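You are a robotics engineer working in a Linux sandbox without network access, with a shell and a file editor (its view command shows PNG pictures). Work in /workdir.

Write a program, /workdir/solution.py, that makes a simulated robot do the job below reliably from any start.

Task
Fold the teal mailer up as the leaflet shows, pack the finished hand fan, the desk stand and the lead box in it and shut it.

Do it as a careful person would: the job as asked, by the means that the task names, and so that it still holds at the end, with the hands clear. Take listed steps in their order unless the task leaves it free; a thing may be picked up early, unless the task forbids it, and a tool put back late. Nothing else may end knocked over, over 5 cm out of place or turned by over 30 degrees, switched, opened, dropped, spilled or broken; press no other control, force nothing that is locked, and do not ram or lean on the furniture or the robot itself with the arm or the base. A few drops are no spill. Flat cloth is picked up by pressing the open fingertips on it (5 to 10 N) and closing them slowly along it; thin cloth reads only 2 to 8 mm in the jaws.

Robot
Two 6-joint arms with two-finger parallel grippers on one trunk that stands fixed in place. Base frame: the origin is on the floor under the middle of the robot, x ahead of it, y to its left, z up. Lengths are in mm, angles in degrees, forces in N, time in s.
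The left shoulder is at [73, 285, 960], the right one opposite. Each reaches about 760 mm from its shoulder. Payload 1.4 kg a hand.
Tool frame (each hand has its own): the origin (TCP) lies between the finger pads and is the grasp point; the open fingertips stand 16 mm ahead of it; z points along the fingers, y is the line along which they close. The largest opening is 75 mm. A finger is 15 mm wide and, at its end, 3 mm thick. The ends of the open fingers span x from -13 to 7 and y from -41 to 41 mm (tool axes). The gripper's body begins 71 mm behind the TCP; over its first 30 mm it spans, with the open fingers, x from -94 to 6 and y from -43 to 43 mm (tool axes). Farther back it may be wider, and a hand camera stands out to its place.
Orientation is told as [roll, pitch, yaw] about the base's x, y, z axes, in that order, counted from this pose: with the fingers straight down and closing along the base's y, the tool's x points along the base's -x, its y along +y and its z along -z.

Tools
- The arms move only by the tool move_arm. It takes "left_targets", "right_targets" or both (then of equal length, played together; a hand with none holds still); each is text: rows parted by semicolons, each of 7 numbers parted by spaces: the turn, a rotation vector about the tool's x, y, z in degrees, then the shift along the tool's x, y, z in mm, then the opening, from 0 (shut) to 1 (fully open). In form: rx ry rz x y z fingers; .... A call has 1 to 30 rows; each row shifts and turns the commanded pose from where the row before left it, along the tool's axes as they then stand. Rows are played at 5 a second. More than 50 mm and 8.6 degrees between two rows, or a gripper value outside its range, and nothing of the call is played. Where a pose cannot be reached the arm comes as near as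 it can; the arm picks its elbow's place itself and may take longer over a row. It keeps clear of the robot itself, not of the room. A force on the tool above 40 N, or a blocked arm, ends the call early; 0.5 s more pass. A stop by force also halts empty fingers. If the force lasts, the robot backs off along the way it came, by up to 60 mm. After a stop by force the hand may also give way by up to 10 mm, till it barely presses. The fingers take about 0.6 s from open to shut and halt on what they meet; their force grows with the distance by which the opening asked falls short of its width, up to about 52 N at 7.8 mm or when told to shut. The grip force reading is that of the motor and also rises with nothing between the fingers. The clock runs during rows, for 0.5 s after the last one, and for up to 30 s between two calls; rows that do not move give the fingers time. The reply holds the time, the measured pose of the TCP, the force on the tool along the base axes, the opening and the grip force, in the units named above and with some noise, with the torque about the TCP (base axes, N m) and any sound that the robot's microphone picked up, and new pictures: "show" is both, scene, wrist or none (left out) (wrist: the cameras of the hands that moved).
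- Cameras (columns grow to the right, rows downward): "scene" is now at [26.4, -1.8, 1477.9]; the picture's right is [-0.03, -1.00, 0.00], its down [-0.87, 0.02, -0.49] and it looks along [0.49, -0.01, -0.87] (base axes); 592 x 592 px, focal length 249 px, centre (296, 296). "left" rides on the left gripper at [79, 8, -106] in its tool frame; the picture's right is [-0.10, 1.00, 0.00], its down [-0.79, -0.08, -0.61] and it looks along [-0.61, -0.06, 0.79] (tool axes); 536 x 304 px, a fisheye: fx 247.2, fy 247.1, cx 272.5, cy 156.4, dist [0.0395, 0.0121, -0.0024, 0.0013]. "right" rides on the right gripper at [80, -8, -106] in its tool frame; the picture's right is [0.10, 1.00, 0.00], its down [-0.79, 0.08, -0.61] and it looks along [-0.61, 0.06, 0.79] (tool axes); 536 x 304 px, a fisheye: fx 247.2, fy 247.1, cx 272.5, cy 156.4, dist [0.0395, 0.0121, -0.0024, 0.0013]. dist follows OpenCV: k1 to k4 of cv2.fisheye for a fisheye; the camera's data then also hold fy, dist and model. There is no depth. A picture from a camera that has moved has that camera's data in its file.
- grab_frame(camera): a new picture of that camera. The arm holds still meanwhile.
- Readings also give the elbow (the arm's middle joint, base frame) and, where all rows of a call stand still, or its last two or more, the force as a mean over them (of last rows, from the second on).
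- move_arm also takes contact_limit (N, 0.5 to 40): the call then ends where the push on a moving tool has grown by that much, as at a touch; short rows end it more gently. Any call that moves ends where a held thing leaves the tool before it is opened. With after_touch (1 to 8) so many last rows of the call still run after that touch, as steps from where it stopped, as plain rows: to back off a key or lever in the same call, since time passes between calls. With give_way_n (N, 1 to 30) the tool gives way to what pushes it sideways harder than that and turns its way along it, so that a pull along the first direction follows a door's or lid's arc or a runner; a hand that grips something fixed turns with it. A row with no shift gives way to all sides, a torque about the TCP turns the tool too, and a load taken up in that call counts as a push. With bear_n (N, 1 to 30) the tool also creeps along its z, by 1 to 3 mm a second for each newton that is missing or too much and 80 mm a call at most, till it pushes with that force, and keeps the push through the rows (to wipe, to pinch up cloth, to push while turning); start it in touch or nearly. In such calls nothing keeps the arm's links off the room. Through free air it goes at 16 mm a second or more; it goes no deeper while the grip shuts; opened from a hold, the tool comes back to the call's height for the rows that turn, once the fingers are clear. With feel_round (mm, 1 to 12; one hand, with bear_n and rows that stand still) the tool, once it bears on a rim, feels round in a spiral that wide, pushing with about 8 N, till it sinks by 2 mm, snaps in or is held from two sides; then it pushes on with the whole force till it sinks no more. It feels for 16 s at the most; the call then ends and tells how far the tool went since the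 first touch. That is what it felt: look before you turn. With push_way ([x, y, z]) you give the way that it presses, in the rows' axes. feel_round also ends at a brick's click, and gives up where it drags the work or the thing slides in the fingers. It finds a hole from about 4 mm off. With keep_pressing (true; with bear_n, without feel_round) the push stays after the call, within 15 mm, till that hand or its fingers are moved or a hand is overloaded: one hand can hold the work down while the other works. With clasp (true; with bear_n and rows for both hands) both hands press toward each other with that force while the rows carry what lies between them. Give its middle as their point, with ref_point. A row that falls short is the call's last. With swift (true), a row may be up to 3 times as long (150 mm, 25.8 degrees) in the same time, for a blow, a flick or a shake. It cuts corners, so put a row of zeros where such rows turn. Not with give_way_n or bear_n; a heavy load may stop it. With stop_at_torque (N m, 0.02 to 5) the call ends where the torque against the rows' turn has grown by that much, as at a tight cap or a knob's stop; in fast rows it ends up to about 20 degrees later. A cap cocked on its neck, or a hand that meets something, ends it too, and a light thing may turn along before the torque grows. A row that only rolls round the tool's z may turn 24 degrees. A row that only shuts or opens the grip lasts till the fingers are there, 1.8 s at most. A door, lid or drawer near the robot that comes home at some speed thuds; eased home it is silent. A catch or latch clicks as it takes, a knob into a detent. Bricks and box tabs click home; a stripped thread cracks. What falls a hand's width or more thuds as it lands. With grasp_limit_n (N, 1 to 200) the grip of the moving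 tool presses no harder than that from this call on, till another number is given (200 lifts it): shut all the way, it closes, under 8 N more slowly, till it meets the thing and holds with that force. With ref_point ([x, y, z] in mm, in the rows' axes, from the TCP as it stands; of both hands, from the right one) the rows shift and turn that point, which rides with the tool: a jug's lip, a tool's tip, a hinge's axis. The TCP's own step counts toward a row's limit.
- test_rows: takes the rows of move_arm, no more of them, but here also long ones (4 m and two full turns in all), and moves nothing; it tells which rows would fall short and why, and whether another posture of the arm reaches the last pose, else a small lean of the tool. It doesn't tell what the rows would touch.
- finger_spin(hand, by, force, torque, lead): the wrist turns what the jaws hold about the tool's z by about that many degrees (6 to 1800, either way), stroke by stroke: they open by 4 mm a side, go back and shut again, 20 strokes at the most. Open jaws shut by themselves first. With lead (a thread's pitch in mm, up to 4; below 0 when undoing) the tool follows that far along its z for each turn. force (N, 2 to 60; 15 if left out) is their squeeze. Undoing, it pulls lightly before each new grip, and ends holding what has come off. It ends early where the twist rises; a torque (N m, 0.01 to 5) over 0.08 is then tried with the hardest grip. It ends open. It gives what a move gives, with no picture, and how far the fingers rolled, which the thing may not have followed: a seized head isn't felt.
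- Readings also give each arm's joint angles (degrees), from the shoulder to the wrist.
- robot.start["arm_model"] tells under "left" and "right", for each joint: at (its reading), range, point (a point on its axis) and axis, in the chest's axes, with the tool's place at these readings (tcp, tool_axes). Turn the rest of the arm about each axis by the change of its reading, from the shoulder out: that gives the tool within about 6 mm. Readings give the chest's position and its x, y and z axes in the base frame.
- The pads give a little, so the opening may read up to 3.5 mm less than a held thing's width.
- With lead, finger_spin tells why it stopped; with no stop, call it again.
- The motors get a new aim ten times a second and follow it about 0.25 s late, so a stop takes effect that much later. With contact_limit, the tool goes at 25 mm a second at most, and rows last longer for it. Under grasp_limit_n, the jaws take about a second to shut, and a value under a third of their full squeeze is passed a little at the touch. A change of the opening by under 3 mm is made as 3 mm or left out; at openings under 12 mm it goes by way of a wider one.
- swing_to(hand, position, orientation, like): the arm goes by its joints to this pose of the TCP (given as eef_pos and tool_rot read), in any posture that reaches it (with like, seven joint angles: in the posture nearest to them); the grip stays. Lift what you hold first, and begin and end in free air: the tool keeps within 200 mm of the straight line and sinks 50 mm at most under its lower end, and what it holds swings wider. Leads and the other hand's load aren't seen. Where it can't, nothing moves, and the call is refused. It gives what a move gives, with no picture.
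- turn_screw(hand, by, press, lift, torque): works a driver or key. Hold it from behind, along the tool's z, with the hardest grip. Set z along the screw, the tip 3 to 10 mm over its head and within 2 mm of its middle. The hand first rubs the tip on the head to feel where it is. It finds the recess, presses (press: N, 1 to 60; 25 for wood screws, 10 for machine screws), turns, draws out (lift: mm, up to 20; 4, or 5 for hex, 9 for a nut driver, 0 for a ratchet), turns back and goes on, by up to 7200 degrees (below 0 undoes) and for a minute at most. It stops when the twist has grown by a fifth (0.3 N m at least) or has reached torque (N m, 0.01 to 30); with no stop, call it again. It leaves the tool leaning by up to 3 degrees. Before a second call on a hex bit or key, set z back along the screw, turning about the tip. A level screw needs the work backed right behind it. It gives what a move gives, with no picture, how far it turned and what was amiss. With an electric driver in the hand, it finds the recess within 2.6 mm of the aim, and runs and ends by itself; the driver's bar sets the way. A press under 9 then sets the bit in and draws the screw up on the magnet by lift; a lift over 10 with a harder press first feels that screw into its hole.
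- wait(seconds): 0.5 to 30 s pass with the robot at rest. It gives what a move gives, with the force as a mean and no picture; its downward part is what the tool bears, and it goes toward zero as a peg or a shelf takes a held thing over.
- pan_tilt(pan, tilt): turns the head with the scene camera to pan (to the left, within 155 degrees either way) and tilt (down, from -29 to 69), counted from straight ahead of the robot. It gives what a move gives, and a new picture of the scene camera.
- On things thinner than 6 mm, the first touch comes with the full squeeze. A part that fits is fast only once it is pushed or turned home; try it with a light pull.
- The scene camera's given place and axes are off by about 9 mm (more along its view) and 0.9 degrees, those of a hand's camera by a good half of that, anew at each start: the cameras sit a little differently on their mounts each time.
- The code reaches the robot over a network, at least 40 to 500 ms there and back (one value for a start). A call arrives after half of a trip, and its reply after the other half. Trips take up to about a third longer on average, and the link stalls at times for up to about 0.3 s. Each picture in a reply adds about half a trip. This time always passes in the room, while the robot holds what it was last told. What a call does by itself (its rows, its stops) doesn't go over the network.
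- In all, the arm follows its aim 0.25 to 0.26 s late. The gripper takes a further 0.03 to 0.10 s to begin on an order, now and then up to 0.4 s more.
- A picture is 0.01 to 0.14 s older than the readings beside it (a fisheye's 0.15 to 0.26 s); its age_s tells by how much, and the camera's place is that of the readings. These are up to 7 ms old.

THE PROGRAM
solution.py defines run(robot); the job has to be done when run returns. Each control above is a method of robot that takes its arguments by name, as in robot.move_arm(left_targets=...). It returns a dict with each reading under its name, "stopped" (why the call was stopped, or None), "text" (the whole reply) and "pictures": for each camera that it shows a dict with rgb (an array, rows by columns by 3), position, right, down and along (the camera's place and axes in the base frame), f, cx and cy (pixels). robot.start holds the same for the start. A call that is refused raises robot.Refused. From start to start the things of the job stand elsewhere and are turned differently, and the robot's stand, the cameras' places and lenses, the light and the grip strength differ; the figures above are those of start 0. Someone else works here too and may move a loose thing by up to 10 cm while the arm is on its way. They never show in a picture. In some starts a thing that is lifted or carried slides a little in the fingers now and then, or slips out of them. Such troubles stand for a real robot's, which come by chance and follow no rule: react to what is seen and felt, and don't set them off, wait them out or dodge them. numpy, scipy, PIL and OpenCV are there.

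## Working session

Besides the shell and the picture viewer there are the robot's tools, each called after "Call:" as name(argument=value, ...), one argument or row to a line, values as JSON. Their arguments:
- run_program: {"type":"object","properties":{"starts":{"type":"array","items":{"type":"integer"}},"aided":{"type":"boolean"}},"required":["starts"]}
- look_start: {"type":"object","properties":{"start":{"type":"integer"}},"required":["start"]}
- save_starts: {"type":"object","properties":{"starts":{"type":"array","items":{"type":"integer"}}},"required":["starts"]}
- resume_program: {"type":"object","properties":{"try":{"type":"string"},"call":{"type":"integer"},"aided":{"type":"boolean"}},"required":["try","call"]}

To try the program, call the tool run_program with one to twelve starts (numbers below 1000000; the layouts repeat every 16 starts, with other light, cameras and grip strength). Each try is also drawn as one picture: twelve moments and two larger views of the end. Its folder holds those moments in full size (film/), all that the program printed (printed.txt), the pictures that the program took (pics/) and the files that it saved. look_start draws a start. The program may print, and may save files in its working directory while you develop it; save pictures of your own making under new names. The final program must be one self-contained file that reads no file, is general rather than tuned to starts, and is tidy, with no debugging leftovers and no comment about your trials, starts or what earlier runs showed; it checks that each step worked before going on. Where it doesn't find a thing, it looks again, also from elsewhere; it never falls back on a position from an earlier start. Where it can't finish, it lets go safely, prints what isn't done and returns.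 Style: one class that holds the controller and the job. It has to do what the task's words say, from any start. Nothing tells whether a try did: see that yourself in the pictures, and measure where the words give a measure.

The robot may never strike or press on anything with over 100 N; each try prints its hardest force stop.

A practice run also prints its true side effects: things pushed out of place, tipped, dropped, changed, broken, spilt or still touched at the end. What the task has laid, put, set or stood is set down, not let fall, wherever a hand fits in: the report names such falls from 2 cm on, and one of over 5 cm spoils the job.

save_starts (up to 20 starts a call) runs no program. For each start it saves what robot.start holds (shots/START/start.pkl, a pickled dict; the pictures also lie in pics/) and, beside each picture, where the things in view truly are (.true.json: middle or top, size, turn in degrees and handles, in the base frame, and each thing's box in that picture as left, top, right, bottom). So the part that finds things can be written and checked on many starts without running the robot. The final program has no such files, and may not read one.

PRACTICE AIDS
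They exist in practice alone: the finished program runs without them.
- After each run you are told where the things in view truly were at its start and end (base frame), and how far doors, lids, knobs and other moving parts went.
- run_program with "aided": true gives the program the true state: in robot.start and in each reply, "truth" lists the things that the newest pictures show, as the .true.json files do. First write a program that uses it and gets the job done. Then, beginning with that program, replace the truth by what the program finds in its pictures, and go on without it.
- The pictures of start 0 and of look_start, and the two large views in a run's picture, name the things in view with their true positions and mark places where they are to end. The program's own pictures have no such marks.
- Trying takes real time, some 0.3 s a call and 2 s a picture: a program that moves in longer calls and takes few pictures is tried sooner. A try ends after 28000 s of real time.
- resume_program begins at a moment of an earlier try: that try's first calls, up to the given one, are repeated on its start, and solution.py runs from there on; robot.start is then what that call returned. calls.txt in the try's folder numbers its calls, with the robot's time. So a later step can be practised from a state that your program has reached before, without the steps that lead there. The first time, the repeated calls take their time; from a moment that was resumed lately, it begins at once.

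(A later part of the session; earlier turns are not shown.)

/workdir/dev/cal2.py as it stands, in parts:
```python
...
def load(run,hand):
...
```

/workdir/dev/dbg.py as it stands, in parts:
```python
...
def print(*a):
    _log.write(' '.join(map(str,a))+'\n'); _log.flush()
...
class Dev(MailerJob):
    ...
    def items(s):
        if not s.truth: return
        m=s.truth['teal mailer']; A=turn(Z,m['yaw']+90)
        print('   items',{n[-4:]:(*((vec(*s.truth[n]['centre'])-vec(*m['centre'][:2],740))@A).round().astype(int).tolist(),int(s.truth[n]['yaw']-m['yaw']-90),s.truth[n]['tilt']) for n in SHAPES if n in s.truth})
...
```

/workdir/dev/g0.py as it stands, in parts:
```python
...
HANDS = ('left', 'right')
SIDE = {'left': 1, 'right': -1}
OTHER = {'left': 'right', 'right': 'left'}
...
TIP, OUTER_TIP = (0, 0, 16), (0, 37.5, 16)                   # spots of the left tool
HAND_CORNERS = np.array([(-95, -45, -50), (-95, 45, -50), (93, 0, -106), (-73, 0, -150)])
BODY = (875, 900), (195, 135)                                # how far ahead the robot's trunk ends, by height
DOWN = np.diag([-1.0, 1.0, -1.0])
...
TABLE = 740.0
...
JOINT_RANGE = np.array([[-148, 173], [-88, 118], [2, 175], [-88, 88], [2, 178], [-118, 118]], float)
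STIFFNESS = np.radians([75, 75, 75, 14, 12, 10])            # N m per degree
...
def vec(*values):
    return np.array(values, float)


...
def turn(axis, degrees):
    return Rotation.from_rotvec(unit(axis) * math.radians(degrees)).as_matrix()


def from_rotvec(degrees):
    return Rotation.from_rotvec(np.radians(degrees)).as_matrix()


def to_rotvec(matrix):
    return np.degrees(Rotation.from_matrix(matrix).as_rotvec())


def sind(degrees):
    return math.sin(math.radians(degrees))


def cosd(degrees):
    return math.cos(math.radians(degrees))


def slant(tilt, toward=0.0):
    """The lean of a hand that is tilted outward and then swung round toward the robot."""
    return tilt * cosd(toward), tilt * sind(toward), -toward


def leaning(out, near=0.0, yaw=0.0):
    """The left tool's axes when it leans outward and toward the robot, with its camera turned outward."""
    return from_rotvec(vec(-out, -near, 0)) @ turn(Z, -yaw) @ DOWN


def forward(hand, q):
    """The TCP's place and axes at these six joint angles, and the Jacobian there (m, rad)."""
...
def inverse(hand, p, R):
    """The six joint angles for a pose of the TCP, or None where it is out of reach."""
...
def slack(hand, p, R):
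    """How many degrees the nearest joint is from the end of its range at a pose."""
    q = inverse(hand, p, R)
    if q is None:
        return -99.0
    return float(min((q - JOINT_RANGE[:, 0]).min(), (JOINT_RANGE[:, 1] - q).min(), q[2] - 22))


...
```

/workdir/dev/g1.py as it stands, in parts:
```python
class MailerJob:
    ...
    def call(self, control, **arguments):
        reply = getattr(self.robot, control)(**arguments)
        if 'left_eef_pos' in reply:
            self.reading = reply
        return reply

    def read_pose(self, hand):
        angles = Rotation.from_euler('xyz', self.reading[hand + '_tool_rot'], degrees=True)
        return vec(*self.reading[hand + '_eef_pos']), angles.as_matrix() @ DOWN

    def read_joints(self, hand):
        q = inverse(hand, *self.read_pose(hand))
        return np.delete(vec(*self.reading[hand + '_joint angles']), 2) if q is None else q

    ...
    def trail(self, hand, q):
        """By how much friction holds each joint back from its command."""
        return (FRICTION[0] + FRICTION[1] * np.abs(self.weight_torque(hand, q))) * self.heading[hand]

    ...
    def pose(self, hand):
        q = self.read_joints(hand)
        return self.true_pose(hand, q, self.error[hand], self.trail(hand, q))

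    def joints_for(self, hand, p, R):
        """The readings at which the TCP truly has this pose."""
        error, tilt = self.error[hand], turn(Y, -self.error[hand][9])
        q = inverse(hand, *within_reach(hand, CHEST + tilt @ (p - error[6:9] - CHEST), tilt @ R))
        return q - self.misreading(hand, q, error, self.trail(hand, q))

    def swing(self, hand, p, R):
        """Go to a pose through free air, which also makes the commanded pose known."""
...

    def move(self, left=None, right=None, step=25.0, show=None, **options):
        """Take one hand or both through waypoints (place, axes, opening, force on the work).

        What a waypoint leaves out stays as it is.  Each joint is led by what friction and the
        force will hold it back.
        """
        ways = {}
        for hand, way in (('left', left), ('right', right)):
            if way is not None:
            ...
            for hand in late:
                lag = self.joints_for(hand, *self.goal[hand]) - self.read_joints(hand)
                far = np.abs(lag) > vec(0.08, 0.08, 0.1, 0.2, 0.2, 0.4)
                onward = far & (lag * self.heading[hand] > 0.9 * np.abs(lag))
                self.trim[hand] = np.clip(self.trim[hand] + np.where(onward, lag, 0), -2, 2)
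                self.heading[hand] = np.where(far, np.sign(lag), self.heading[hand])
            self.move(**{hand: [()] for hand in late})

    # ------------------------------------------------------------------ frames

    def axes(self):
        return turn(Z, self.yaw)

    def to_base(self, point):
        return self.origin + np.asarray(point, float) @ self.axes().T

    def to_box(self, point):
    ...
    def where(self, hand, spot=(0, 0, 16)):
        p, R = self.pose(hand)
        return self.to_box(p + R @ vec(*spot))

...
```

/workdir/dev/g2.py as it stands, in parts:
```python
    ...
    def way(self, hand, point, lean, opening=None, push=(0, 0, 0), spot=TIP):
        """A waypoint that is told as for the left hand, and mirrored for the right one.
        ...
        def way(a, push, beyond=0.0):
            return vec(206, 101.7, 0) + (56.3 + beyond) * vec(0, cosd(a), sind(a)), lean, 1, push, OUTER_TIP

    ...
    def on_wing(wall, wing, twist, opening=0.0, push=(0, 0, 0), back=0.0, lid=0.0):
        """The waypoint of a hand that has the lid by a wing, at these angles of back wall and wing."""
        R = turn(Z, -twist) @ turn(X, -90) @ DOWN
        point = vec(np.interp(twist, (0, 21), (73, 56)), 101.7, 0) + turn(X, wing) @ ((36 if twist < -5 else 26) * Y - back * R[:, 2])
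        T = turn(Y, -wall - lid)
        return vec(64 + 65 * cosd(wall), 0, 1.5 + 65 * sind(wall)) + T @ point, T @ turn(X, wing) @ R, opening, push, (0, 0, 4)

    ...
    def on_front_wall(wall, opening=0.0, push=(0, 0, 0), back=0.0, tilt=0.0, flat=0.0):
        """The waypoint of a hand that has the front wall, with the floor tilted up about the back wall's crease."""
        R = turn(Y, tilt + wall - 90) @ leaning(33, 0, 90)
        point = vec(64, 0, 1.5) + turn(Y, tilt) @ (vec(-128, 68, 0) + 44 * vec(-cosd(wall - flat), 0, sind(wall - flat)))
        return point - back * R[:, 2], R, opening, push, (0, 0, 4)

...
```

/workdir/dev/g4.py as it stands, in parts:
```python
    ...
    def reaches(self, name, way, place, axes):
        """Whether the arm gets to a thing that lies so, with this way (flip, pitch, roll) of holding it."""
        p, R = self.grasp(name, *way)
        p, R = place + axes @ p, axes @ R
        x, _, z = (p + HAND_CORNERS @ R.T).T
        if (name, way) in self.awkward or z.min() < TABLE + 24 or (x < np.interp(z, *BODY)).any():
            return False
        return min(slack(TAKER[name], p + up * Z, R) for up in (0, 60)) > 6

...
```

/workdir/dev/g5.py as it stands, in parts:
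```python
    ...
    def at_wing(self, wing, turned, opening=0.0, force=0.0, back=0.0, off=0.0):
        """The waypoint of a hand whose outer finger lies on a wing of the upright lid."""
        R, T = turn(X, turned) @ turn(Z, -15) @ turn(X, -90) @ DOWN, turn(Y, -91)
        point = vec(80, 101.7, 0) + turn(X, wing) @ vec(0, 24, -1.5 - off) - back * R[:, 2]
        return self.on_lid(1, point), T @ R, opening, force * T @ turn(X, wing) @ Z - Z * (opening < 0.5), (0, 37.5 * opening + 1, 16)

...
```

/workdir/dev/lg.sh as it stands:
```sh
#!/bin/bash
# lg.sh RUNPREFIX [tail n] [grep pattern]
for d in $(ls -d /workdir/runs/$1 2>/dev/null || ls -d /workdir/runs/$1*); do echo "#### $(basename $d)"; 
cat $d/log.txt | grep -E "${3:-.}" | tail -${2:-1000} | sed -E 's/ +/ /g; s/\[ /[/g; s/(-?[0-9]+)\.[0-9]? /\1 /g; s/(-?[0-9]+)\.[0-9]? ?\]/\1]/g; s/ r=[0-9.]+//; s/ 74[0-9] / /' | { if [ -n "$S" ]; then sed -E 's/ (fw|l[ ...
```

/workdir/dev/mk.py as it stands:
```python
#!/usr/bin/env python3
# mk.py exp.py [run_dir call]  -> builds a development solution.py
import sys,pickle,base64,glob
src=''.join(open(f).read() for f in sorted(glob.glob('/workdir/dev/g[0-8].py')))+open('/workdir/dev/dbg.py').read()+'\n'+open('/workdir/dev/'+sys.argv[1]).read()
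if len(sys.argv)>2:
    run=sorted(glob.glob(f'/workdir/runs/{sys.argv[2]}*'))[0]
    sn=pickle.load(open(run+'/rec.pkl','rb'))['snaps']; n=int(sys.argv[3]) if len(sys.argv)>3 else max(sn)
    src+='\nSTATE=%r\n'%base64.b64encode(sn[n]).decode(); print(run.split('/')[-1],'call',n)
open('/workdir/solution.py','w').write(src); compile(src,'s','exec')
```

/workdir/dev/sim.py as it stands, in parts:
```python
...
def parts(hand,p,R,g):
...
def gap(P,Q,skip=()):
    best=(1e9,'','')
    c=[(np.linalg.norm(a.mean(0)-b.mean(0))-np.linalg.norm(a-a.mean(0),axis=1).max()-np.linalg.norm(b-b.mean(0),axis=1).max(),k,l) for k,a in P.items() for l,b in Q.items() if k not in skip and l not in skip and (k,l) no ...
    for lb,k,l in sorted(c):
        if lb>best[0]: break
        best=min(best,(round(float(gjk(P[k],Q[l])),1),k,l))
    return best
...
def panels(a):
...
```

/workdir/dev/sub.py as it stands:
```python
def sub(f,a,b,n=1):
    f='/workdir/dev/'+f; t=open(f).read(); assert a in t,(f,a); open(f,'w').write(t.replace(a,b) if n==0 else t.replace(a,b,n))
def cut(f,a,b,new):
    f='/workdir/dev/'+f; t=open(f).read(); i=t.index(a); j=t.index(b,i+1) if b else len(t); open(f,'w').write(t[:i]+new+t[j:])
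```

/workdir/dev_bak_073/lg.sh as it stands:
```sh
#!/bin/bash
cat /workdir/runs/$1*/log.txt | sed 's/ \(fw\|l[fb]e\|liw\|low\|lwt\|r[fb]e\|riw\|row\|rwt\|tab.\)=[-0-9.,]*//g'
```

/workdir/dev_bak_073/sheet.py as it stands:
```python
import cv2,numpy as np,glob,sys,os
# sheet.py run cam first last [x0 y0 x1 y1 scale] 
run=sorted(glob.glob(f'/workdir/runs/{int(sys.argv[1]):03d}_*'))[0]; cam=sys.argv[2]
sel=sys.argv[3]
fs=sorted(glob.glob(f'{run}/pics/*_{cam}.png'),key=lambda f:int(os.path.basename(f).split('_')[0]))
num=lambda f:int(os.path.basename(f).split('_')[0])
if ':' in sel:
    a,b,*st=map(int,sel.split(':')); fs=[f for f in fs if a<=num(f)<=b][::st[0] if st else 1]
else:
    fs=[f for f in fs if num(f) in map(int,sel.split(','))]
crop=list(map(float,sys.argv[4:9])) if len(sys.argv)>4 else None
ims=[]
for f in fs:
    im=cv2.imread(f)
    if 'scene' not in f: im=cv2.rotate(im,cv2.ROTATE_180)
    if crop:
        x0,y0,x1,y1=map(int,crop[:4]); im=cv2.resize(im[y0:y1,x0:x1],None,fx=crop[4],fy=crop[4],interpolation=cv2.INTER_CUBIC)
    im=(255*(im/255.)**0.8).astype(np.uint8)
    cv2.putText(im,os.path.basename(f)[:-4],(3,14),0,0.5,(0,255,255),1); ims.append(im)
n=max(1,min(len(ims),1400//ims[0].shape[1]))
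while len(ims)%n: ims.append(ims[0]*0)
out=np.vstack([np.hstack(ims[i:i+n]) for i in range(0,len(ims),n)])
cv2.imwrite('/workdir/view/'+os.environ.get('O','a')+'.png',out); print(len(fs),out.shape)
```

```bash
cd /workdir; cat dev/sheet.py | head -30; grep -n -E '^(35[0-9]|37[0-9])\b' runs/079_start5/calls.txt | cut -c1-120; ls runs/079_start5/pics | grep -E '^(37|38|39|40)[0-9].*png' | tr '\n' ' '; tail -25 runs/079_start5/printed.txt | cut -c1-250
```

```text
import cv2,numpy as np,glob,sys,os
# sheet.py run cam first last [x0 y0 x1 y1 scale] 
run=sorted(glob.glob(f"/workdir/runs/{sys.argv[1]}*"))[0]; cam=sys.argv[2]
sel=sys.argv[3]
fs=sorted(glob.glob(f'{run}/pics/*_{cam}.png'),key=lambda f:int(os.path.basename(f).split('_')[0]))
num=lambda f:int(os.path.basename(f).split('_')[0])
if ':' in sel:
    a,b,*st=map(int,sel.split(':')); fs=[f for f in fs if a<=num(f)<=b][::st[0] if st else 1]
else:
    fs=[f for f in fs if num(f) in map(int,sel.split(','))]
crop=list(map(float,sys.argv[4:9])) if len(sys.argv)>4 else None
ims=[]
for f in fs:
    im=cv2.imread(f)
    if 'scene' not in f: im=cv2.rotate(im,cv2.ROTATE_180)
    if crop:
        x0,y0,x1,y1=map(int,crop[:4]); im=cv2.resize(im[y0:y1,x0:x1],None,fx=crop[4],fy=crop[4],interpolation=cv2.INTER_CUBIC)
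    im=(255*(im/255.)**0.8).astype(np.uint8)
    cv2.putText(im,os.path.basename(f)[:-4],(3,14),0,0.5,(0,255,255),1); ims.append(im)
n=max(1,min(len(ims),1400//ims[0].shape[1]))
while len(ims)%n: ims.append(ims[0]*0)
out=np.vstack([np.hstack(ims[i:i+n]) for i in range(0,len(ims),n)])
cv2.imwrite('/workdir/view/'+os.environ.get('O','a')+'.png',out); print(len(fs),out.shape)
350:350 500.4 s move_arm
351:351 501.3 s move_arm
352:352 502.1 s move_arm
353:353 502.9 s move_arm
354:354 503.0 s grab_frame
355:355 503.2 s grab_frame
356:356 504.7 s move_arm
357:357 506.2 s move_arm
358:358 506.3 s grab_frame
359:359 506.4 s grab_frame
370:370 522.6 s grab_frame
371:371 524.1 s move_arm
372:372 524.2 s grab_frame
373:373 528.0 s move_arm
374:374 528.8 s move_arm
375:375 529.8 s move_arm
376:376 530.6 s move_arm
377:377 530.7 s grab_frame
378:378 530.9 s grab_frame
379:379 536.4 s move_arm
370_scene.png 375_scene.png 376_right.png 379_scene.png 380_right.png 382_scene.png 383_right.png 386_left.png 388_left.png 391_scene.png 393_scene.png 398_scene.png 399_left.png 402_scene.png 403_left.png 405_scene.png 406_left.png 408_scene.png 
```

```bash
cd /workdir; cat dev/sim.py | cut -c1-220
```

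```text
import sys,glob,json,pickle
exec(''.join(open(f).read() for f in sorted(glob.glob('/workdir/dev/g[0-8].py'))))
from scipy.spatial import ConvexHull,cKDTree
np.set_printoptions(precision=1,suppress=True,linewidth=200)
def boxv(x,y,z): return np.array([[a,b,c] for a in x for b in y for c in z],float)
def cyl(a,b,r,n=12):
    a=vec(*a);b=vec(*b);d=unit(b-a);u=unit(np.cross(d,[.3,.5,.8]));v=np.cross(d,u)
    return np.array([e+r*(u*np.cos(t)+v*np.sin(t)) for e in(a,b) for t in np.arange(n)*2*np.pi/n])
def frames(hand,q):
    s=SIDE[hand]
    pts=np.array([[60,0,960],[80,0,960],[80,0,1224],[325,0,1284],[399,0,1284],[399,0,1284]],float)+300*s*Y
    axes=np.array([-s*Z,Y,Y,Y,s*Z,-s*X]);T=from_rotvec(axes*(q-vec(0,0,90,0,90,0))[:,None]);R=np.eye(3);p=np.zeros(3);out=[]
    for i in range(6):
        p,R=R@(pts[i]-T[i]@pts[i])+p,R@T[i]; out.append((p+R@(300*s*Y),R))
    return out
def handparts(hand,g):
    o=37.5*g; P={}
    for sg,n in ((1,'f+'),(-1,'f-')):
        a=np.array([[7,0,16],[-7,0,16],[7,3,16],[-7,3,16],[8,0,-18],[8,12,-18],[-35,0,-22],[-35,11,-22],[10,0,-52],[10,24,-52],[-50,0,-52],[-50,24,-52]],float)
        b=np.array([[-35,0,-22],[-35,11,-22],[-58,0,-38],[-58,22,-38],[-95,0,-50],[-95,34,-50],[-95,0,-66],[-95,34,-66],[10,0,-52],[10,24,-52],[10,0,-62],[10,24,-62]],float)
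        for v,m in ((a,n),(b,n+'root')): P[m]=(v+[0,o,0])*[1,sg,1]
    P['plate']=boxv((-94,6),(-43,43),(-85,-62)); P['block']=boxv((-94,-70),(-15,15),(-106,-85))
    P['motor']=cyl((-44,0,-85),(-44,0,-195),29)
    y=8*SIDE[hand]; P['rod']=boxv((-20,85),(y-5,y+5),(-125,-115))
    P['cam']=(boxv((-14,14),(-14,14),(-22,2))@turn(Y,-37.5).T)+[79,y,-106]
    return P
def parts(hand,p,R,g):
    P={k:v@R.T+p for k,v in handparts(hand,g).items()}
    q=inverse(hand,p,R)
    if q is None: return P
    F=frames(hand,q); tr=lambda v,i:v@F[i][1].T+F[i][0]
    P['m5']=tr(cyl((399,0,1284+33),(399,0,1284+88),30),3)
    P['l4']=tr(np.vstack([cyl((325,-33,1284),(325,33,1284),32),boxv((360,375),(-25,25),(1284,1284+70))]),3)
    P['fore']=tr(np.vstack([boxv((130,),(-33,33),(1248,1320)),boxv((300,),(-27,27),(1258,1312))]),2)
    P['elbow']=tr(np.vstack([cyl((80,-45,1224),(80,45,1224),42),boxv((100,140),(-40,40),(1250,1325))]),2)
    P['upper']=tr(boxv((50,110),(-33,33),(990,1200)),1)
    return P
def surface(v,d=5):
    H=ConvexHull(v);out=[]
    for t in v[H.simplices]:
        n=int(max(np.linalg.norm(t-np.roll(t,1,0),axis=1))/d)+1
        i,j=np.meshgrid(np.arange(n+1),np.arange(n+1));m=i+j<=n
        out.append(t[0]+np.outer(i[m]/n,t[1]-t[0])+np.outer(j[m]/n,t[2]-t[0]))
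    P=np.vstack(out); return P[np.unique(np.round(P/(d*.7)).astype(int),axis=0,return_index=True)[1]]
def gjk(A,B):
    "distance between convex vertex sets (0 when they overlap)"
    from scipy.optimize import nnls
    D=(A[:,None]-B[None]).reshape(-1,3); w,_=nnls(np.vstack([D.T,np.full(len(D),1e4)]),np.r_[0,0,0,1e4]); return np.linalg.norm(w@D)
def gap(P,Q,skip=()):
    best=(1e9,'','')
    c=[(np.linalg.norm(a.mean(0)-b.mean(0))-np.linalg.norm(a-a.mean(0),axis=1).max()-np.linalg.norm(b-b.mean(0),axis=1).max(),k,l) for k,a in P.items() for l,b in Q.items() if k not in skip and l not in skip and (k,l) no
    for lb,k,l in sorted(c):
        if lb>best[0]: break
        best=min(best,(round(float(gjk(P[k],Q[l])),1),k,l))
    return best
WING=[(133,101.7),(137.5,116),(147,131),(165,147.5),(185,158),(228,158),(249,101.7)]
def panels(a):
    "a: dict of hinge angles (fw bw lid tf, l/r + fe be ow wt iw lw) -> convex slabs in the box frame"
    out={}
    def hinge(T,pt,ax,name):
        R=turn(ax,a.get(name,0)); pt=vec(*pt,1.5); return (T[0]+T[1]@(pt-R@pt),T[1]@R)
    def put(n,T,poly): out[n]=np.array([[x,y,z] for z in(0,3) for x,y in poly],float)@T[1].T+T[0]
    I=(np.zeros(3),np.eye(3)); rc=lambda x0,x1,w:[(x0,-w),(x1,-w),(x1,w),(x0,w)]
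    put('base',I,rc(-64,64,113.3)); fw=hinge(I,(-64,0),Y,'fw');put('fw',fw,rc(-128.3,-64,109.8))
    bw=hinge(I,(64,0),-Y,'bw');put('bw',bw,rc(64,129,109.8)); lid=hinge(bw,(129,0),-Y,'lid');put('lid',lid,rc(129,253.7,101.7))
    put('tf',hinge(lid,(253.7,0),-Y,'tf'),[(253.7,-98),(297,-98),(308,-93),(312,-83),(312,83),(308,93),(297,98),(253.7,98)])
    for s,n in((1,'l'),(-1,'r')):
        m=lambda P,sx=1:[(x*sx,y*s) for x,y in P]; ear=[(67,109.8),(125.8,109.8),(125.8,144),(112,170),(70,170),(67,167)]
        put(n+'fe',hinge(fw,(0,s*109.8),s*X,n+'fe'),m(ear,-1)); put(n+'be',hinge(bw,(0,s*109.8),s*X,n+'be'),m(ear))
        ow=hinge(I,(0,s*113.3),s*X,n+'ow');put(n+'ow',ow,m([(-65.5,113.3),(65.5,113.3),(65.5,178.3),(-65.5,178.3)]))
        wt=hinge(ow,(0,s*178.3),s*X,n+'wt');put(n+'wt',wt,m([(-61.5,178.3),(61.5,178.3),(61.5,185),(-61.5,185)]))
        put(n+'iw',hinge(wt,(0,s*185),s*X,n+'iw'),m([(-61.5,185),(61.5,185),(59,249),(-59,249)]))
        put(n+'lw',hinge(lid,(0,s*101.7),s*X,n+'lw'),m(WING))
    return out
def draw(groups,eye,target,size=440,scale=0.9):
    d=unit(vec(*target)-vec(*eye)); r=unit(np.cross(d,Z if abs(d[2])<.99 else X)); dn=np.cross(d,r); A=np.column_stack([r,dn,d])
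    im=np.full((size,size,3),235,np.uint8); zb=np.full((size,size),1e9); yy,xx=np.mgrid[:size,:size]
    for P,col in groups:
        for k,v in P.items():
            c=(v-vec(*target))@A*scale+[size/2,size/2,0]; H=ConvexHull(c); m=np.zeros((size,size),np.uint8)
            o=ConvexHull(c[:,:2]).vertices; cv2.fillPoly(m,[np.round(c[o,:2]).astype(np.int32)],1); idx=np.nonzero(m)
            E=H.equations[H.equations[:,2]<-1e-3]
            if not len(idx[0]) or not len(E): continue
            zz=-(E[:,0,None]*idx[1]+E[:,1,None]*idx[0]+E[:,3,None])/E[:,2,None]; f=zz.argmax(0); z=np.minimum(zz.max(0),c[:,2].max()); ok=z<zb[idx]
            sh=0.6+0.4*(E[:,:3]@unit([-.4,-.7,-.6])); zb[idx[0][ok],idx[1][ok]]=z[ok]; im[idx[0][ok],idx[1][ok]]=np.clip(sh[f[ok],None]*np.array(col),0,255)
    return im
O=vec(360,0,TABLE)
def tp(pt,R,g,spot=(0,0,16)): return (O+vec(*pt)-R@vec(*spot),R,g)
def scene(a,L=None,Rr=None):
    g=[({k:v+O for k,v in panels(a).items()},(170,180,60))]
    if L: g.append((parts('left',*L),(90,90,200)))
    if Rr: g.append((parts('right',*Rr),(200,120,90)))
    return g
def sheet(scenes,views=((-1,-.35,.6),),fn='a',size=340,scale=0.7,tgt=(20,0,70)):
    ims=[]
    for g in scenes:
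        for v in views: ims.append(draw(g,O+vec(*tgt)+vec(*v)*1000,O+vec(*tgt),size,scale))
    n=min(len(ims),1380//size)
    while len(ims)%n: ims.append(ims[0]*0)
    cv2.imwrite(f'/workdir/view/{fn}.png',np.vstack([np.hstack(ims[i:i+n]) for i in range(0,len(ims),n)]))
def loadpic(path):
    d=json.load(open(path+'.json')); d={k:(np.array(v) if isinstance(v,list) else v) for k,v in d.items()}
    d['rgb']=cv2.imread(path+'.png')[...,::-1].copy(); return d
def rpose(r,h): return vec(*r[h+'_eef_pos']),Rotation.from_euler('xyz',r[h+'_tool_rot'],degrees=True).as_matrix()@DOWN,r[h+'_opening']/75
```

```bash
cd /workdir; cat > dev/clr.py <<'E'
# clr.py RUN a b hand : clearance of the commanded rows from lid/wings/flap (given angles)
exec(open('/workdir/dev/sim.py').read())
run=sorted(glob.glob(f'/workdir/runs/{sys.argv[1]}*'))[0]; rec=pickle.load(open(run+'/rec.pkl','rb'))['rec']; h=sys.argv[4]
A=dict(fw=90,bw=90,lfe=90,lbe=90,rfe=90,rbe=90,low=90,lwt=90,liw=90,row=90,rwt=90,riw=90,llw=3,rlw=3)
for r in rec:
    if int(sys.argv[2])<=r['n']<=int(sys.argv[3]) and h+'_targets' in r['args']:
        rows=[np.array(x.split(),float) for x in r['args'][h+'_targets'].split(';')]
        p,R=prev; o,yaw=r['box']; Q={k:v@turn(Z,yaw).T+o for k,v in panels(A).items() if k in('lid','tf','llw','rlw','bw')}
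        out=[]
        for row in rows:
            p=p+R@row[3:6]; R=R@from_rotvec(row[:3]); g=gap(parts(h,p,R,.5),Q)
            if g[0]<25: out.append((((p-o)@turn(Z,yaw)).round().astype(int).tolist(),g))
        print(r['n'],out[:8])
    prev=r['cmd'][h]
E
python3 dev/clr.py 079_start5 349 360 right; python3 dev/clr.py 079_start5 371 380 left; python3 dev/clr.py 079_start14 406 418 left; python3 dev/sheet.py 079_start5 scene 375:402 150 100 450 400 1.15
```

```text
350 [([119, -205, 72], (16.0, 'f+root', 'rlw')), ([88, -221, 70], (0.0, 'f+root', 'rlw')), ([57, -237, 70], (16.8, 'plate', 'rlw')), ([14, -31, 82], (20.5, 'f-', 'lid'))]
351 [([24, -33, 102], (11.1, 'f-', 'lid'))]
352 [([10, -48, 94], (24.8, 'f-', 'lid'))]
353 []
356 [([25, -34, 79], (10.0, 'f-', 'lid')), ([31, -34, 70], (3.7, 'f-', 'bw')), ([38, -34, 61], (0.0, 'f-', 'bw')), ([44, -34, 52], (0.0, 'f-', 'bw'))]
357 [([43, -36, 47], (0.0, 'f-', 'bw')), ([42, -36, 41], (0.0, 'f-', 'bw')), ([41, -37, 36], (0.0, 'f-', 'bw')), ([40, -38, 31], (0.0, 'f-', 'bw'))]
360 [([33, -43, 30], (1.8, 'f-', 'bw')), ([33, -43, 30], (1.8, 'f-', 'bw')), ([33, -43, 30], (1.8, 'f-', 'bw')), ([18, -52, 50], (16.9, 'f-', 'bw')), ([12, -53, 63], (22.7, 'f-', 'bw'))]
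371 []
373 [([-17, 258, 102], (19.0, 'f+root', 'llw')), ([-17, 235, 118], (18.8, 'f+root', 'llw')), ([-21, 203, 108], (7.5, 'm5', 'tf')), ([-21, 169, 107], (0.0, 'm5', 'tf')), ([-21, 136, 107], (0.0, 'm5', 'tf')), ([-21, 102, 107], (0.0, 'm5', 'tf')), ([-21, 69, 106], (0.0, 'm5', 'tf')), ([-21, 35, 105], (0.0, 'm5', 'tf'))]
374 [([-11, 6, 108], (3.4, 'm5', 'tf'))]
375 [([-1, 171, 104], (0.0, 'm5', 'tf'))]
376 [([-11, 169, 108], (0.0, 'm5', 'tf'))]
379 [([-10, 154, 104], (0.0, 'm5', 'tf')), ([-13, 147, 102], (0.0, 'm5', 'tf')), ([-13, 138, 100], (0.0, 'm5', 'tf')), ([-13, 129, 98], (0.0, 'm5', 'tf')), ([-13, 120, 96], (0.0, 'm5', 'tf')), ([-13, 111, 94], (0.0, 'm5', 'tf')), ([-13, 101, 92], (0.0, 'm5', 'tf')), ([-13, 92, 90], (0.0, 'm5', 'tf'))]
380 [([-21, -5, 21], (1.8, 'm5', 'lid')), ([-21, -4, 16], (2.0, 'm5', 'lid')), ([-22, -4, 12], (2.3, 'm5', 'lid')), ([-23, -3, 7], (2.5, 'm5', 'lid'))]
406 []
408 [([-16, 254, 108], (17.3, 'f+root', 'llw')), ([-17, 230, 125], (18.9, 'f+root', 'llw')), ([-21, 196, 113], (14.1, 'm5', 'tf')), ([-21, 161, 113], (4.0, 'm5', 'tf')), ([-22, 127, 112], (5.3, 'm5', 'tf')), ([-23, 92, 112], (7.8, 'm5', 'tf')), ([-23, 58, 112], (10.5, 'm5', 'tf')), ([-24, 23, 111], (13.0, 'm5', 'tf'))]
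409 [([-19, 2, 126], (20.5, 'f+root', 'lid'))]
410 [([-7, -3, 129], (14.8, 'f+root', 'lid'))]
411 [([-4, -17, 139], (13.6, 'f+root', 'tf'))]
414 [([-17, -8, 99], (12.5, 'm5', 'tf')), ([-17, -8, 91], (8.8, 'm5', 'tf')), ([-18, -8, 82], (7.0, 'm5', 'tf')), ([-18, -8, 74], (5.2, 'm5', 'tf')), ([-19, -8, 66], (4.6, 'm5', 'tf')), ([-20, -15, 82], (15.0, 'm5', 'tf')), ([-24, -16, 80], (18.1, 'm5', 'tf')), ([-29, -10, 50], (14.3, 'm5', 'tf'))]
415 [([-29, -9, 29], (14.8, 'm5', 'tf')), ([-30, -9, 25], (15.0, 'm5', 'tf')), ([-31, -8, 20], (15.2, 'm5', 'lid')), ([-32, -8, 15], (15.4, 'm5', 'lid'))]
418 [([-26, -6, 31], (14.0, 'm5', 'tf')), ([-26, -6, 31], (14.0, 'm5', 'tf')), ([-26, -6, 31], (14.0, 'm5', 'tf')), ([-19, -12, 65], (11.7, 'm5', 'tf')), ([-17, -10, 78], (11.1, 'm5', 'tf')), ([-16, -8, 90], (11.5, 'm5', 'tf')), ([-16, -7, 105], (20.0, 'm5', 'tf')), ([-16, -5, 120], (22.8, 'f+root', 'lid'))]
7 (690, 1380, 3)
```

View /workdir/view/a.png

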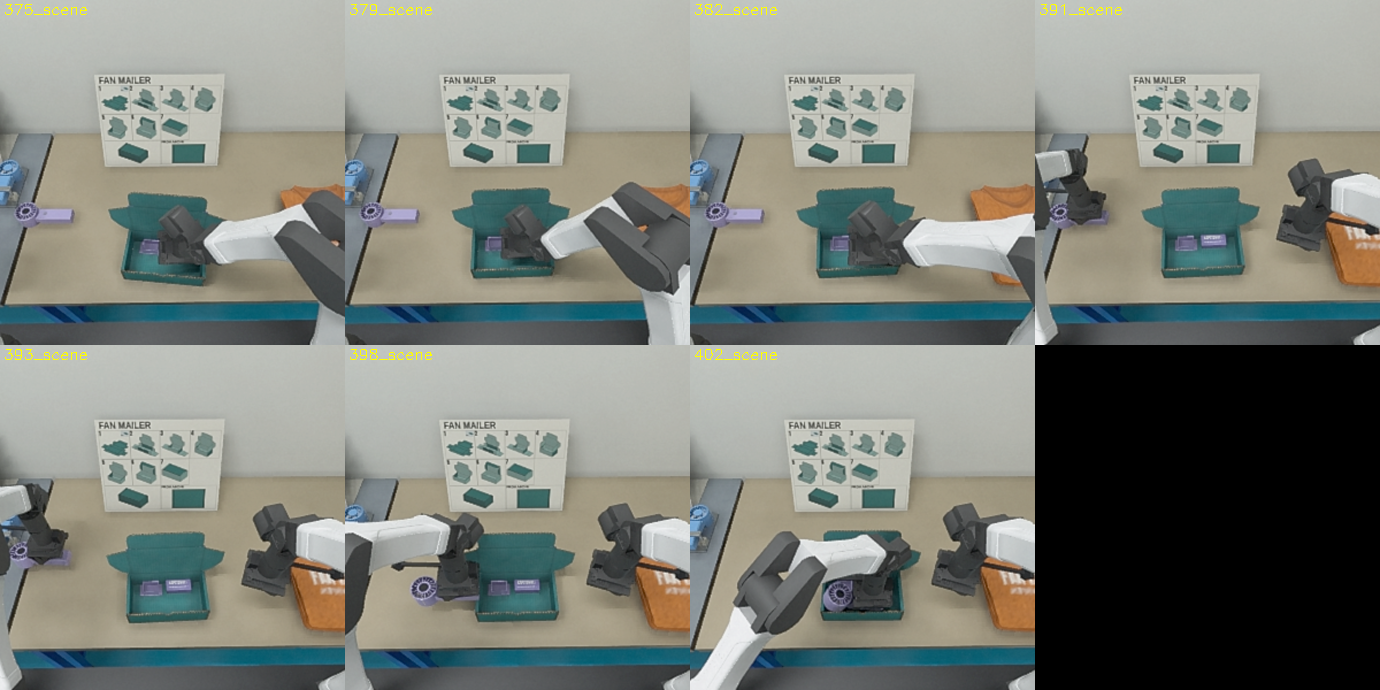

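```bash
cd /workdir; cat > dev/mar.py <<'E'
exec(open('/workdir/dev/sim.py').read())
class R0:
    start={f'{h}_{k}':v for h in HANDS for k,v in (('eef_pos',[300,300*SIDE[h],950]),('tool_rot',[0,0,0]),('opening',75))}
s=MailerJob(R0)
def info(h,w):
    p,R=w[:2]; c=p+HAND_CORNERS@R.T; q=inverse(h,p,R)
    wr=p-166.3*R[:,2]-44*R[:,0]
    return f"{slack(h,p,R):4.0f}/{(c[:,0]-np.interp(c[:,2],*BODY)).min():4.0f}/w{wr[0]:.0f}"
if __name__=='__main__':
  for x in (335,345,360,375):
    for first,y in (('left',-45),('right',45),('right',100)):
        h=OTHER[first]; s.origin=vec(x,y+10*SIDE[h],TABLE); s.yaw=0
        print(x,first,y,'wing38',info(first,s.way(first,*s.on_wing(38,25,21))),'away',info(first,s.way(first,*s.on_wing(38,25,21,back=50))),
          'front',*[info(h,s.way(h,*s.on_front_wall(23,back=b,tilt=33,flat=18))) for b in (80,55,0)])
  for x in (410,425,440,452):
    s.origin=vec(x,-25,TABLE)
    print(x,*[f"{h[0]}{w}:"+info(h,s.way(h,*s.at_wing(w,w,.6,back=60,off=21))) for h in HANDS for w in (-5,3,8)])
E
python3 dev/mar.py; grep -i 'click' runs/073*/log.txt | head -3; S=1 dev/lg.sh 073 14 | cut -c1-150
```

```text
335 left -45 wing38   31/ 220/w531 away   30/ 222/w533 front   10/ -10/w126    7/   2/w138    6/  15/w164
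335 right 45 wing38   31/ 220/w531 away   30/ 222/w533 front   10/ -10/w126    7/   2/w138    6/  15/w164
335 right 100 wing38   33/ 220/w531 away   32/ 222/w533 front   10/ -10/w126    6/   2/w138    0/  15/w164
345 left -45 wing38   31/ 230/w541 away   30/ 232/w543 front   10/   0/w136    8/  12/w148    7/  25/w174
345 right 45 wing38   31/ 230/w541 away   30/ 232/w543 front   10/   0/w136    8/  12/w148    7/  25/w174
345 right 100 wing38   33/ 230/w541 away   32/ 232/w543 front   10/   0/w136    6/  12/w148    2/  25/w174
360 left -45 wing38   31/ 245/w556 away   30/ 247/w558 front   11/  15/w151    9/  27/w163    9/  40/w189
360 right 45 wing38   31/ 245/w556 away   30/ 247/w558 front   11/  15/w151    9/  27/w163    9/  40/w189
360 right 100 wing38   33/ 245/w556 away   31/ 247/w558 front   11/  15/w151    7/  27/w163    4/  40/w189
375 left -45 wing38   31/ 260/w571 away   25/ 262/w573 front   12/  30/w166   11/  42/w178   11/  55/w204
375 right 45 wing38   31/ 260/w571 away   25/ 262/w573 front   12/  30/w166   11/  42/w178   11/  55/w204
375 right 100 wing38   29/ 260/w571 away   28/ 262/w573 front   12/  30/w166    9/  42/w178    6/  55/w204
410 l-5:  -1/ 297/w492 l3:  13/ 266/w457 l8:  14/ 247/w436 r-5: -18/ 297/w492 r3:   1/ 266/w457 r8:  13/ 247/w436
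425 l-5:  -2/ 312/w507 l3:  13/ 281/w472 l8:  14/ 262/w451 r-5: -21/ 312/w507 r3:   2/ 281/w472 r8:  13/ 262/w451
440 l-5:  -5/ 327/w522 l3:  13/ 296/w487 l8:  14/ 277/w466 r-5: -27/ 327/w522 r3:   3/ 296/w487 r8:  13/ 277/w466
452 l-5:  -9/ 339/w534 l3:  13/ 308/w499 l8:  14/ 289/w478 r-5: -35/ 339/w534 r3:   4/ 308/w499 r8:  13/ 289/w478
#### 073_start0
[401 588s] A: l [-35 -8 163] e=[-0 -8 11] F=[2 -1 0] o=53 | box 391 -29 3 0 lwing=87 l=39 rwing=87 tf=66
[403 591s] rho 124 force 5.0: l [-20 0 119 ] e=[-10 0 2] F=[-4 -1 5] o=51 | box 393 -27 2 0 lwing=88 l=55 rwing=88 tf=94
[405 592s] rho 116 force 8.2: l [-15 1 110] e=[-4 1 -3] F=[-1 -3 4] o=51 | box 394 -27 2 0 lwing=88 l=58 rwing=88 tf=109
[407 594s] rho 114 force 9.0: l [-16 2 105] e=[-2 2 -4] F=[-2 -2 4 ] o=51 | box 395 -26 1 0 lwing=88 l=62 rwing=88 tf=110
[410 595s] 62: l [-21 5 88] e=[-0 5 -4] F=[-4 -2 2] o=51 | box 397 -25 0 0 bw=91 lwing=89 l=71 rwing=89 tf=110
[413 597s] 70: l [-20 7 84 ] e=[3 6 3] F=[-3 -2 1] o=51 | box 398 -25 0 0 bw=91 lwing=89 l=71 rwing=89 tf=118
[415 600s] loose: l [-38 8 82] e=[3 8 -2] F=[0 -1 -0] o=62 | box 396 -25 0 0 bw=91 lwing=89 l=70 rwing=89 tf=102
[417 602s] off: l [-27 -2 136] e=[6 -2 4] F=[-1 3 0] o=62 | box 395 -25 0 0 bw=91 lwing=89 l=70 rwing=89 tf=102
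[420 608s] pressed 3: l [-36 -2 68] e=[-6 -2 0] F=[0 0 3] o=0 | box 395 -25 0 0 bw=91 lwing=89 l=90 rwing=89 tf=90
[423 615s] pressed 9: l [-36 -1 66 ] e=[-6 -1 -2 ] F=[-0 1 10] o=0 | box 395 -25 0 0 bw=91 lwing=89 l=91 rwing=89 tf=89
[425 619s] away: l [-48 195 149] e=[-8 -4 -0] F=[2 0 0] o=0 | box 395 -25 0 0 bw=91 lwing=89 l=91 rwing=89 tf=89
[428 632s] later: l [-51 196 149] e=[-11 -3 -0] F=[1 -0 -0] o=0 | box 395 -25 0 0 bw=91 lwing=89 l=91 rwing=89 tf=89
 items {' box': (40, -50, 14, -87, 0), 'tand': (34, 25, 16, 94, 0), ' fan': (-22, -11, 25, -88, 0)}
== MARK end call 429 t 632.4
```

```bash
cd /workdir; cp -r dev dev_079; python3 - <<'E'
exec(open('/workdir/dev/sub.py').read())
sub('g0.py',"""(93, 0, -106), (-73, 0, -150)])
BODY = (875, 900), (195, 135) ""","""(105, 0, -106), (-73, 0, -150)])
BODY = (875, 900), (168, 115) """)
sub('g0.py','''def slant(tilt, toward=0.0):
    """The lean of a hand that is tilted outward and then swung round toward the robot."""
    return tilt * cosd(toward), tilt * sind(toward), -toward

''','''def between(a, b, share):
    """The pose that lies this share of the way from one pose (place, axes) to another."""
    return a[0] + share * (b[0] - a[0]), a[1] @ from_rotvec(share * to_rotvec(a[1].T @ b[1]))


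def apart(a, b):
    """The distance and the angle between two poses."""
    return vec(np.linalg.norm(b[0] - a[0]), np.linalg.norm(to_rotvec(a[1].T @ b[1])))


def off_trunk(p, R):
    """How far a hand at this pose is in front of the robot's trunk."""
    x, _, z = (p + HAND_CORNERS @ R.T).T
    return (x - np.interp(z, *BODY)).min()

''')
cut('g1.py','    def move(self','    # ------------------------------------------------------------------ frames','''    def move(self, left=None, right=None, step=25.0, **options):
        """Take one hand or both through waypoints (place, axes, opening, force on the work).

        What a waypoint leaves out stays as it is.  Each joint is led by what friction and the
        force will hold it back.
        """
        ways = {}
        for hand, way in (('left', left), ('right', right)):
            if way is not None:
                ways[hand] = [(*self.goal[hand], self.opening[hand], self.push[hand])]
                for point in way:
                    point = (*point, None, None, None, None)[:4]
                    ways[hand].append(tuple(old if new is None else new for old, new in zip(ways[hand][-1], point)))
        rows = {hand: [] for hand in ways}
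        for i in range(1, max(map(len, ways.values()))):
            legs = {hand: (way[min(i, len(way)) - 1], way[min(i, len(way) - 1)]) for hand, way in ways.items()}
            count = max(*((apart(a, b) + (2.5 * np.linalg.norm(b[3] - a[3]), 0)) / (step, 6.5)).max() for a, b in legs.values()), 1)
            for hand, (a, b) in legs.items():
                rows[hand] += [(*between(a, b, t), b[2], a[3] + t * (b[3] - a[3]))
                               for t in np.linspace(0, 1, math.ceil(count - 1e-6) + 1)[1:]]
        for hand, way in ways.items():
            if apart(way[0], way[-1])[0] > 45:
                self.trim[hand] = np.zeros(6)
            if not way[1][3].any():
                self.goal[hand] = self.pose(hand)
        total, first = len(next(iter(rows.values()))), 0
        while first < total:
            reply, played = self.play({hand: [self.aim(hand, *row) for row in rows[hand][first:first + 24]] for hand in ways},
                                      **options)
            if reply['stopped'] and (self.carried or 'left the tool' not in reply['stopped']):
                break
            first += played
        return reply

    def aim(self, hand, p, R, opening, push):
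        """The pose to command so that the hand comes to (p, R) and pushes with this force."""
        change = self.joints_for(hand, p, R) - self.joints_for(hand, *self.goal[hand])
        self.heading[hand] = np.clip(self.heading[hand] + change / 0.15, -1, 1)
        q = self.joints_for(hand, p, R)
        arm = forward(hand, q)[2].T @ np.vstack([np.eye(3), np.cross(R[:, 2] * 0.016, np.eye(3)).T])
        self.goal[hand], self.opening[hand], self.push[hand] = (p, R), opening, push
        q = q + self.trail(hand, q) + arm @ push / STIFFNESS + self.trim[hand]
        p, R, _ = forward(hand, np.clip(q, JOINT_RANGE[:, 0] + 1, JOINT_RANGE[:, 1] - 1))
        return p - X * min(0, off_trunk(p, R)), R, opening

    def play(self, aims, **options):
        """Send commanded poses as rows, dividing those that are too long; also tells how many were played."""
        paths, numbers = {hand: [self.command[hand]] for hand in aims}, []
        for number, poses in enumerate(zip(*aims.values()), 1):
            legs = [(path, path[-1], pose) for path, pose in zip(paths.values(), poses)]
            parts = math.ceil(max(1, *((apart(a, b) / (48, 8.4)).max() for _, a, b in legs)))
            numbers += [number] * parts
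            for path, a, b in legs:
                path += [(*between(a, b, (k + 1) / parts), b[2]) for k in range(parts)]
        for first in range(0, len(numbers), 30):
            last = min(first + 30, len(numbers))
            reply = self.call('move_arm', **{hand + '_targets': as_rows(path[first:last + 1]) for hand, path in paths.items()},
                              **options)
            short = re.findall(r'(left|right) hand out of reach.*?\\(row (\\d+):.*?short by ([\\d.]+) mm and ([\\d.]+)', reply['text'])
            ended = re.findall(r'stopped in row (\\d+)', reply['text']) or [row for _, row, _, _ in short]
            last = min([last] + [first + max(int(row), 1) for row in ended])
            for hand, path in paths.items():
                self.command[hand] = path[last][:2]
            for hand, _, *missing in short:
                row = apart(paths[hand][last - 1], paths[hand][last]) * (1, 3)
                share = vec(*missing) * (1, 3) @ row / (row @ row + 1e-6)
                self.command[hand] = between(paths[hand][last], paths[hand][last - 1], min(share, 1))
                self.goal[hand] = self.pose(hand)
            if reply['stopped']:
                self.resume(aims)
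            if reply['stopped'] or short:
                break
        return reply, numbers[last - 1]

    def resume(self, moved):
        """After a stop, the robot commands the measured poses; a hand that holds the work presses again."""
        self.command = {hand: self.read_pose(hand) for hand in HANDS}
        for hand in HANDS:
            if hand in moved:
                self.goal[hand] = self.pose(hand)
                self.push[hand], self.trim[hand], self.heading[hand] = np.zeros(3), np.zeros(6), np.zeros(6)
            elif self.push[hand].any():
                push = self.push[hand]
                self.play({hand: [self.aim(hand, *self.goal[hand], self.opening[hand], push * t) for t in (0.3, 0.7, 1)]})

    def settle(self, *hands, within=1.5, tries=3, most=2.0):
        """Take out what is left of the joints' lag; a wrist joint is led by so many degrees at the most."""
        for _ in range(tries):
            late = [hand for hand in hands if apart(self.pose(hand), self.goal[hand])[0] > within]
            if not late:
                return
            for hand in late:
                lag = self.joints_for(hand, *self.goal[hand]) - self.read_joints(hand)
                far = np.abs(lag) > vec(0.08, 0.08, 0.1, 0.2, 0.2, 0.4)
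                onward = far & (lag * self.heading[hand] > 0.9 * np.abs(lag))
                limit = vec(2, 2, 2, most, most, most)
                self.trim[hand] = np.clip(self.trim[hand] + np.where(onward, lag, 0), -limit, limit)
                self.heading[hand] = np.where(far, np.sign(lag), self.heading[hand])
            self.move(**{hand: [()] for hand in late})

''')
sub('g1.py',"count = max(*((apart(a, b) + (2.5 * np.linalg.norm(b[3] - a[3]), 0)) / (step, 6.5)).max() for a, b in legs.values()), 1)",
 "count = max(1, *(((apart(a, b) + (2.5 * np.linalg.norm(b[3] - a[3]), 0)) / (step, 6.5)).max() for a, b in legs.values()))")
sub('g0.py','''def leaning(''','''def as_rows(path):
    """The text of the rows that lead through poses (place, axes, opening) from the first one on."""
    steps = ((*to_rotvec(a[1].T @ b[1]), *(b[0] - a[0]) @ a[1], b[2]) for a, b in zip(path, path[1:]))
    return '; '.join(' '.join(f'{value:.3f}' for value in step) for step in steps)


def leaning(''')
sub('g4.py',"""        x, _, z = (p + HAND_CORNERS @ R.T).T
        if (name, way) in self.awkward or z.min() < TABLE + 24 or (x < np.interp(z, *BODY)).any():""","""        if (name, way) in self.awkward or (p + HAND_CORNERS @ R.T)[:, 2].min() < TABLE + 20 or off_trunk(p, R) < 20:""")
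E
cat dev/sub.py; grep -n "show" dev/g*.py | grep -v 'shown\|shows' ; cat > dev/e40.py <<'E'
def exp(s):
    for hand in HANDS: s.swing(hand, vec(330, 330 * SIDE[hand], 950), DOWN)
    def ref():
        s.move(left=[(vec(400,200,980),DOWN,1.0),(vec(360,150,930),DOWN)],right=[(vec(400,-300,980),DOWN,1.0),(vec(360,-350,930),DOWN)])
        print('ref',s.reading['left_eef_pos'],s.reading['left_tool_rot'],s.reading['right_eef_pos'])
    ref(); ref()
    global off_trunk
    keep=off_trunk
    for k in range(2):
        off_trunk=lambda p,R:1
        t=s.reading['t']
        r=s.move(left=[(vec(320,100,850),DOWN),(vec(215,60+20*k,840),turn(Z,25*k)@DOWN),(vec(330,60,860),DOWN)],right=[(vec(360,-350,860),DOWN),(vec(460,-350,860),DOWN),(vec(460,-400,900),DOWN)],step=25)
        print(s.reading['t']-t)
        ref()
    off_trunk=keep
    r=s.move(left=[(vec(320,100,850),DOWN),(vec(215,60,840),DOWN),(vec(330,60,860),DOWN)],step=25); ref()
E
python3 dev/mk.py e40.py
```

```text
def sub(f,a,b,n=1):
    f='/workdir/dev/'+f; t=open(f).read(); assert a in t,(f,a); open(f,'w').write(t.replace(a,b) if n==0 else t.replace(a,b,n))
def cut(f,a,b,new):
    f='/workdir/dev/'+f; t=open(f).read(); i=t.index(a); j=t.index(b,i+1) if b else len(t); open(f,'w').write(t[:i]+new+t[j:])
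```

Call:
run_program(
  starts=[0],
)

```text
start 0: the program ran to its end; ended at 29 s after 10 calls; force stops 0; side effects: none; picture: runs/080_start0/film.png
truly, at the start (base frame, mm): teal mailer middle [402.0, -107.0, 741.0], turned -88.0 degrees; finished hand fan middle [641.0, 224.0, 762.0], turned 95.0 degrees; teal mailer inside top [406.0, -107.0, 743.0], turned -88.0 degrees; desk stand middle [478.0, -407.0, 753.0], turned -51.0 degrees; lead box middle [575.0, -397.0, 751.0], turned 175.0 degrees; teal mailer left front ear middle [303.0, 29.0, 741.0], turned to -0.0 degrees (shut 90.0, open 0.0); teal mailer front wall middle [306.0, -109.0, 741.0], turned to 0.0 degrees (shut 90.0, open 0.0); teal mailer left outer wall middle [398.0, 39.0, 741.0], turned to 0.0 degrees (shut 90.0, open 0.0); teal mailer left wall top middle [397.0, 75.0, 741.0], turned to 0.0 degrees (shut 90.0, open 0.0); teal mailer left inner wall middle [396.0, 110.0, 741.0], turned to 0.0 degrees (shut 90.0, open 0.0); teal mailer left back ear middle [493.0, 35.0, 741.0], turned to 0.0 degrees (shut 90.0, open 0.0); folded orange t-shirt middle [510.0, -624.0, 769.0], turned -89.0 degrees; teal mailer right front ear middle [311.0, -248.0, 741.0], turned to -0.0 degrees (shut 90.0, open 0.0); folded orange t-shirt middle [516.0, -632.0, 749.0], turned -91.0 degrees; teal mailer back wall middle [499.0, -104.0, 741.0], turned to -0.0 degrees (shut 90.0, open 0.0); teal mailer right outer wall middle [406.0, -253.0, 741.0], turned to 0.0 degrees (shut 90.0, open 0.0)
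truly, at the end (base frame, mm): teal mailer middle [402.0, -107.0, 741.0], turned -88.0 degrees; finished hand fan middle [641.0, 224.0, 762.0], turned 95.0 degrees; teal mailer inside top [406.0, -107.0, 743.0], turned -88.0 degrees; desk stand middle [478.0, -407.0, 753.0], turned -51.0 degrees; lead box middle [575.0, -397.0, 751.0], turned 175.0 degrees; teal mailer left inner wall middle [396.0, 110.0, 741.0], turned to 0.0 degrees (shut 90.0, open 0.0); teal mailer right inner wall middle [408.0, -324.0, 741.0], turned to 0.0 degrees (shut 90.0, open 0.0); teal mailer right wall top middle [407.0, -288.0, 741.0], turned to 0.0 degrees (shut 90.0, open 0.0); teal mailer left wall top middle [397.0, 75.0, 741.0], turned to 0.0 degrees (shut 90.0, open 0.0); teal mailer right outer wall middle [406.0, -253.0, 741.0], turned to 0.0 degrees (shut 90.0, open 0.0); teal mailer right front ear middle [311.0, -248.0, 741.0], turned to -0.0 degrees (shut 90.0, open 0.0); teal mailer left outer wall middle [398.0, 39.0, 741.0], turned to 0.0 degrees (shut 90.0, open 0.0); teal mailer left front ear middle [303.0, 29.0, 741.0], turned to -0.0 degrees (shut 90.0, open 0.0); teal mailer left back ear middle [493.0, 35.0, 741.0], turned to 0.0 degrees (shut 90.0, open 0.0); teal mailer right back ear middle [501.0, -243.0, 741.0], turned to 0.0 degrees (shut 90.0, open 0.0); teal mailer front wall middle [306.0, -109.0, 741.0], turned to 0.0 degrees (shut 90.0, open 0.0)
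truly, parts that move: teal mailer left front ear turns from 90 (shut) to 0 (open) degrees: -0 at the start, -0 to -0 on the way, -0 at the end; teal mailer front wall turns from 90 (shut) to 0 (open) degrees: 0 at the start, 0 to 0 on the way, 0 at the end; teal mailer left outer wall turns from 90 (shut) to 0 (open) degrees: 0 at the start, 0 to 0 on the way, 0 at the end; teal mailer left wall top turns from 90 (shut) to 0 (open) degrees: 0 at the start, 0 to 0 on the way, 0 at the end; teal mailer left inner wall turns from 90 (shut) to 0 (open) degrees: 0 at the start, 0 to 0 on the way, 0 at the end; teal mailer left back ear turns from 90 (shut) to 0 (open) degrees: 0 at the start, 0 to 0 on the way, 0 at the end; teal mailer right front ear turns from 90 (shut) to 0 (open) degrees: -0 at the start, -0 to -0 on the way, -0 at the end; teal mailer back wall turns from 90 (shut) to 0 (open) degrees: -0 at the start, -0 to -0 on the way, -0 at the end
```

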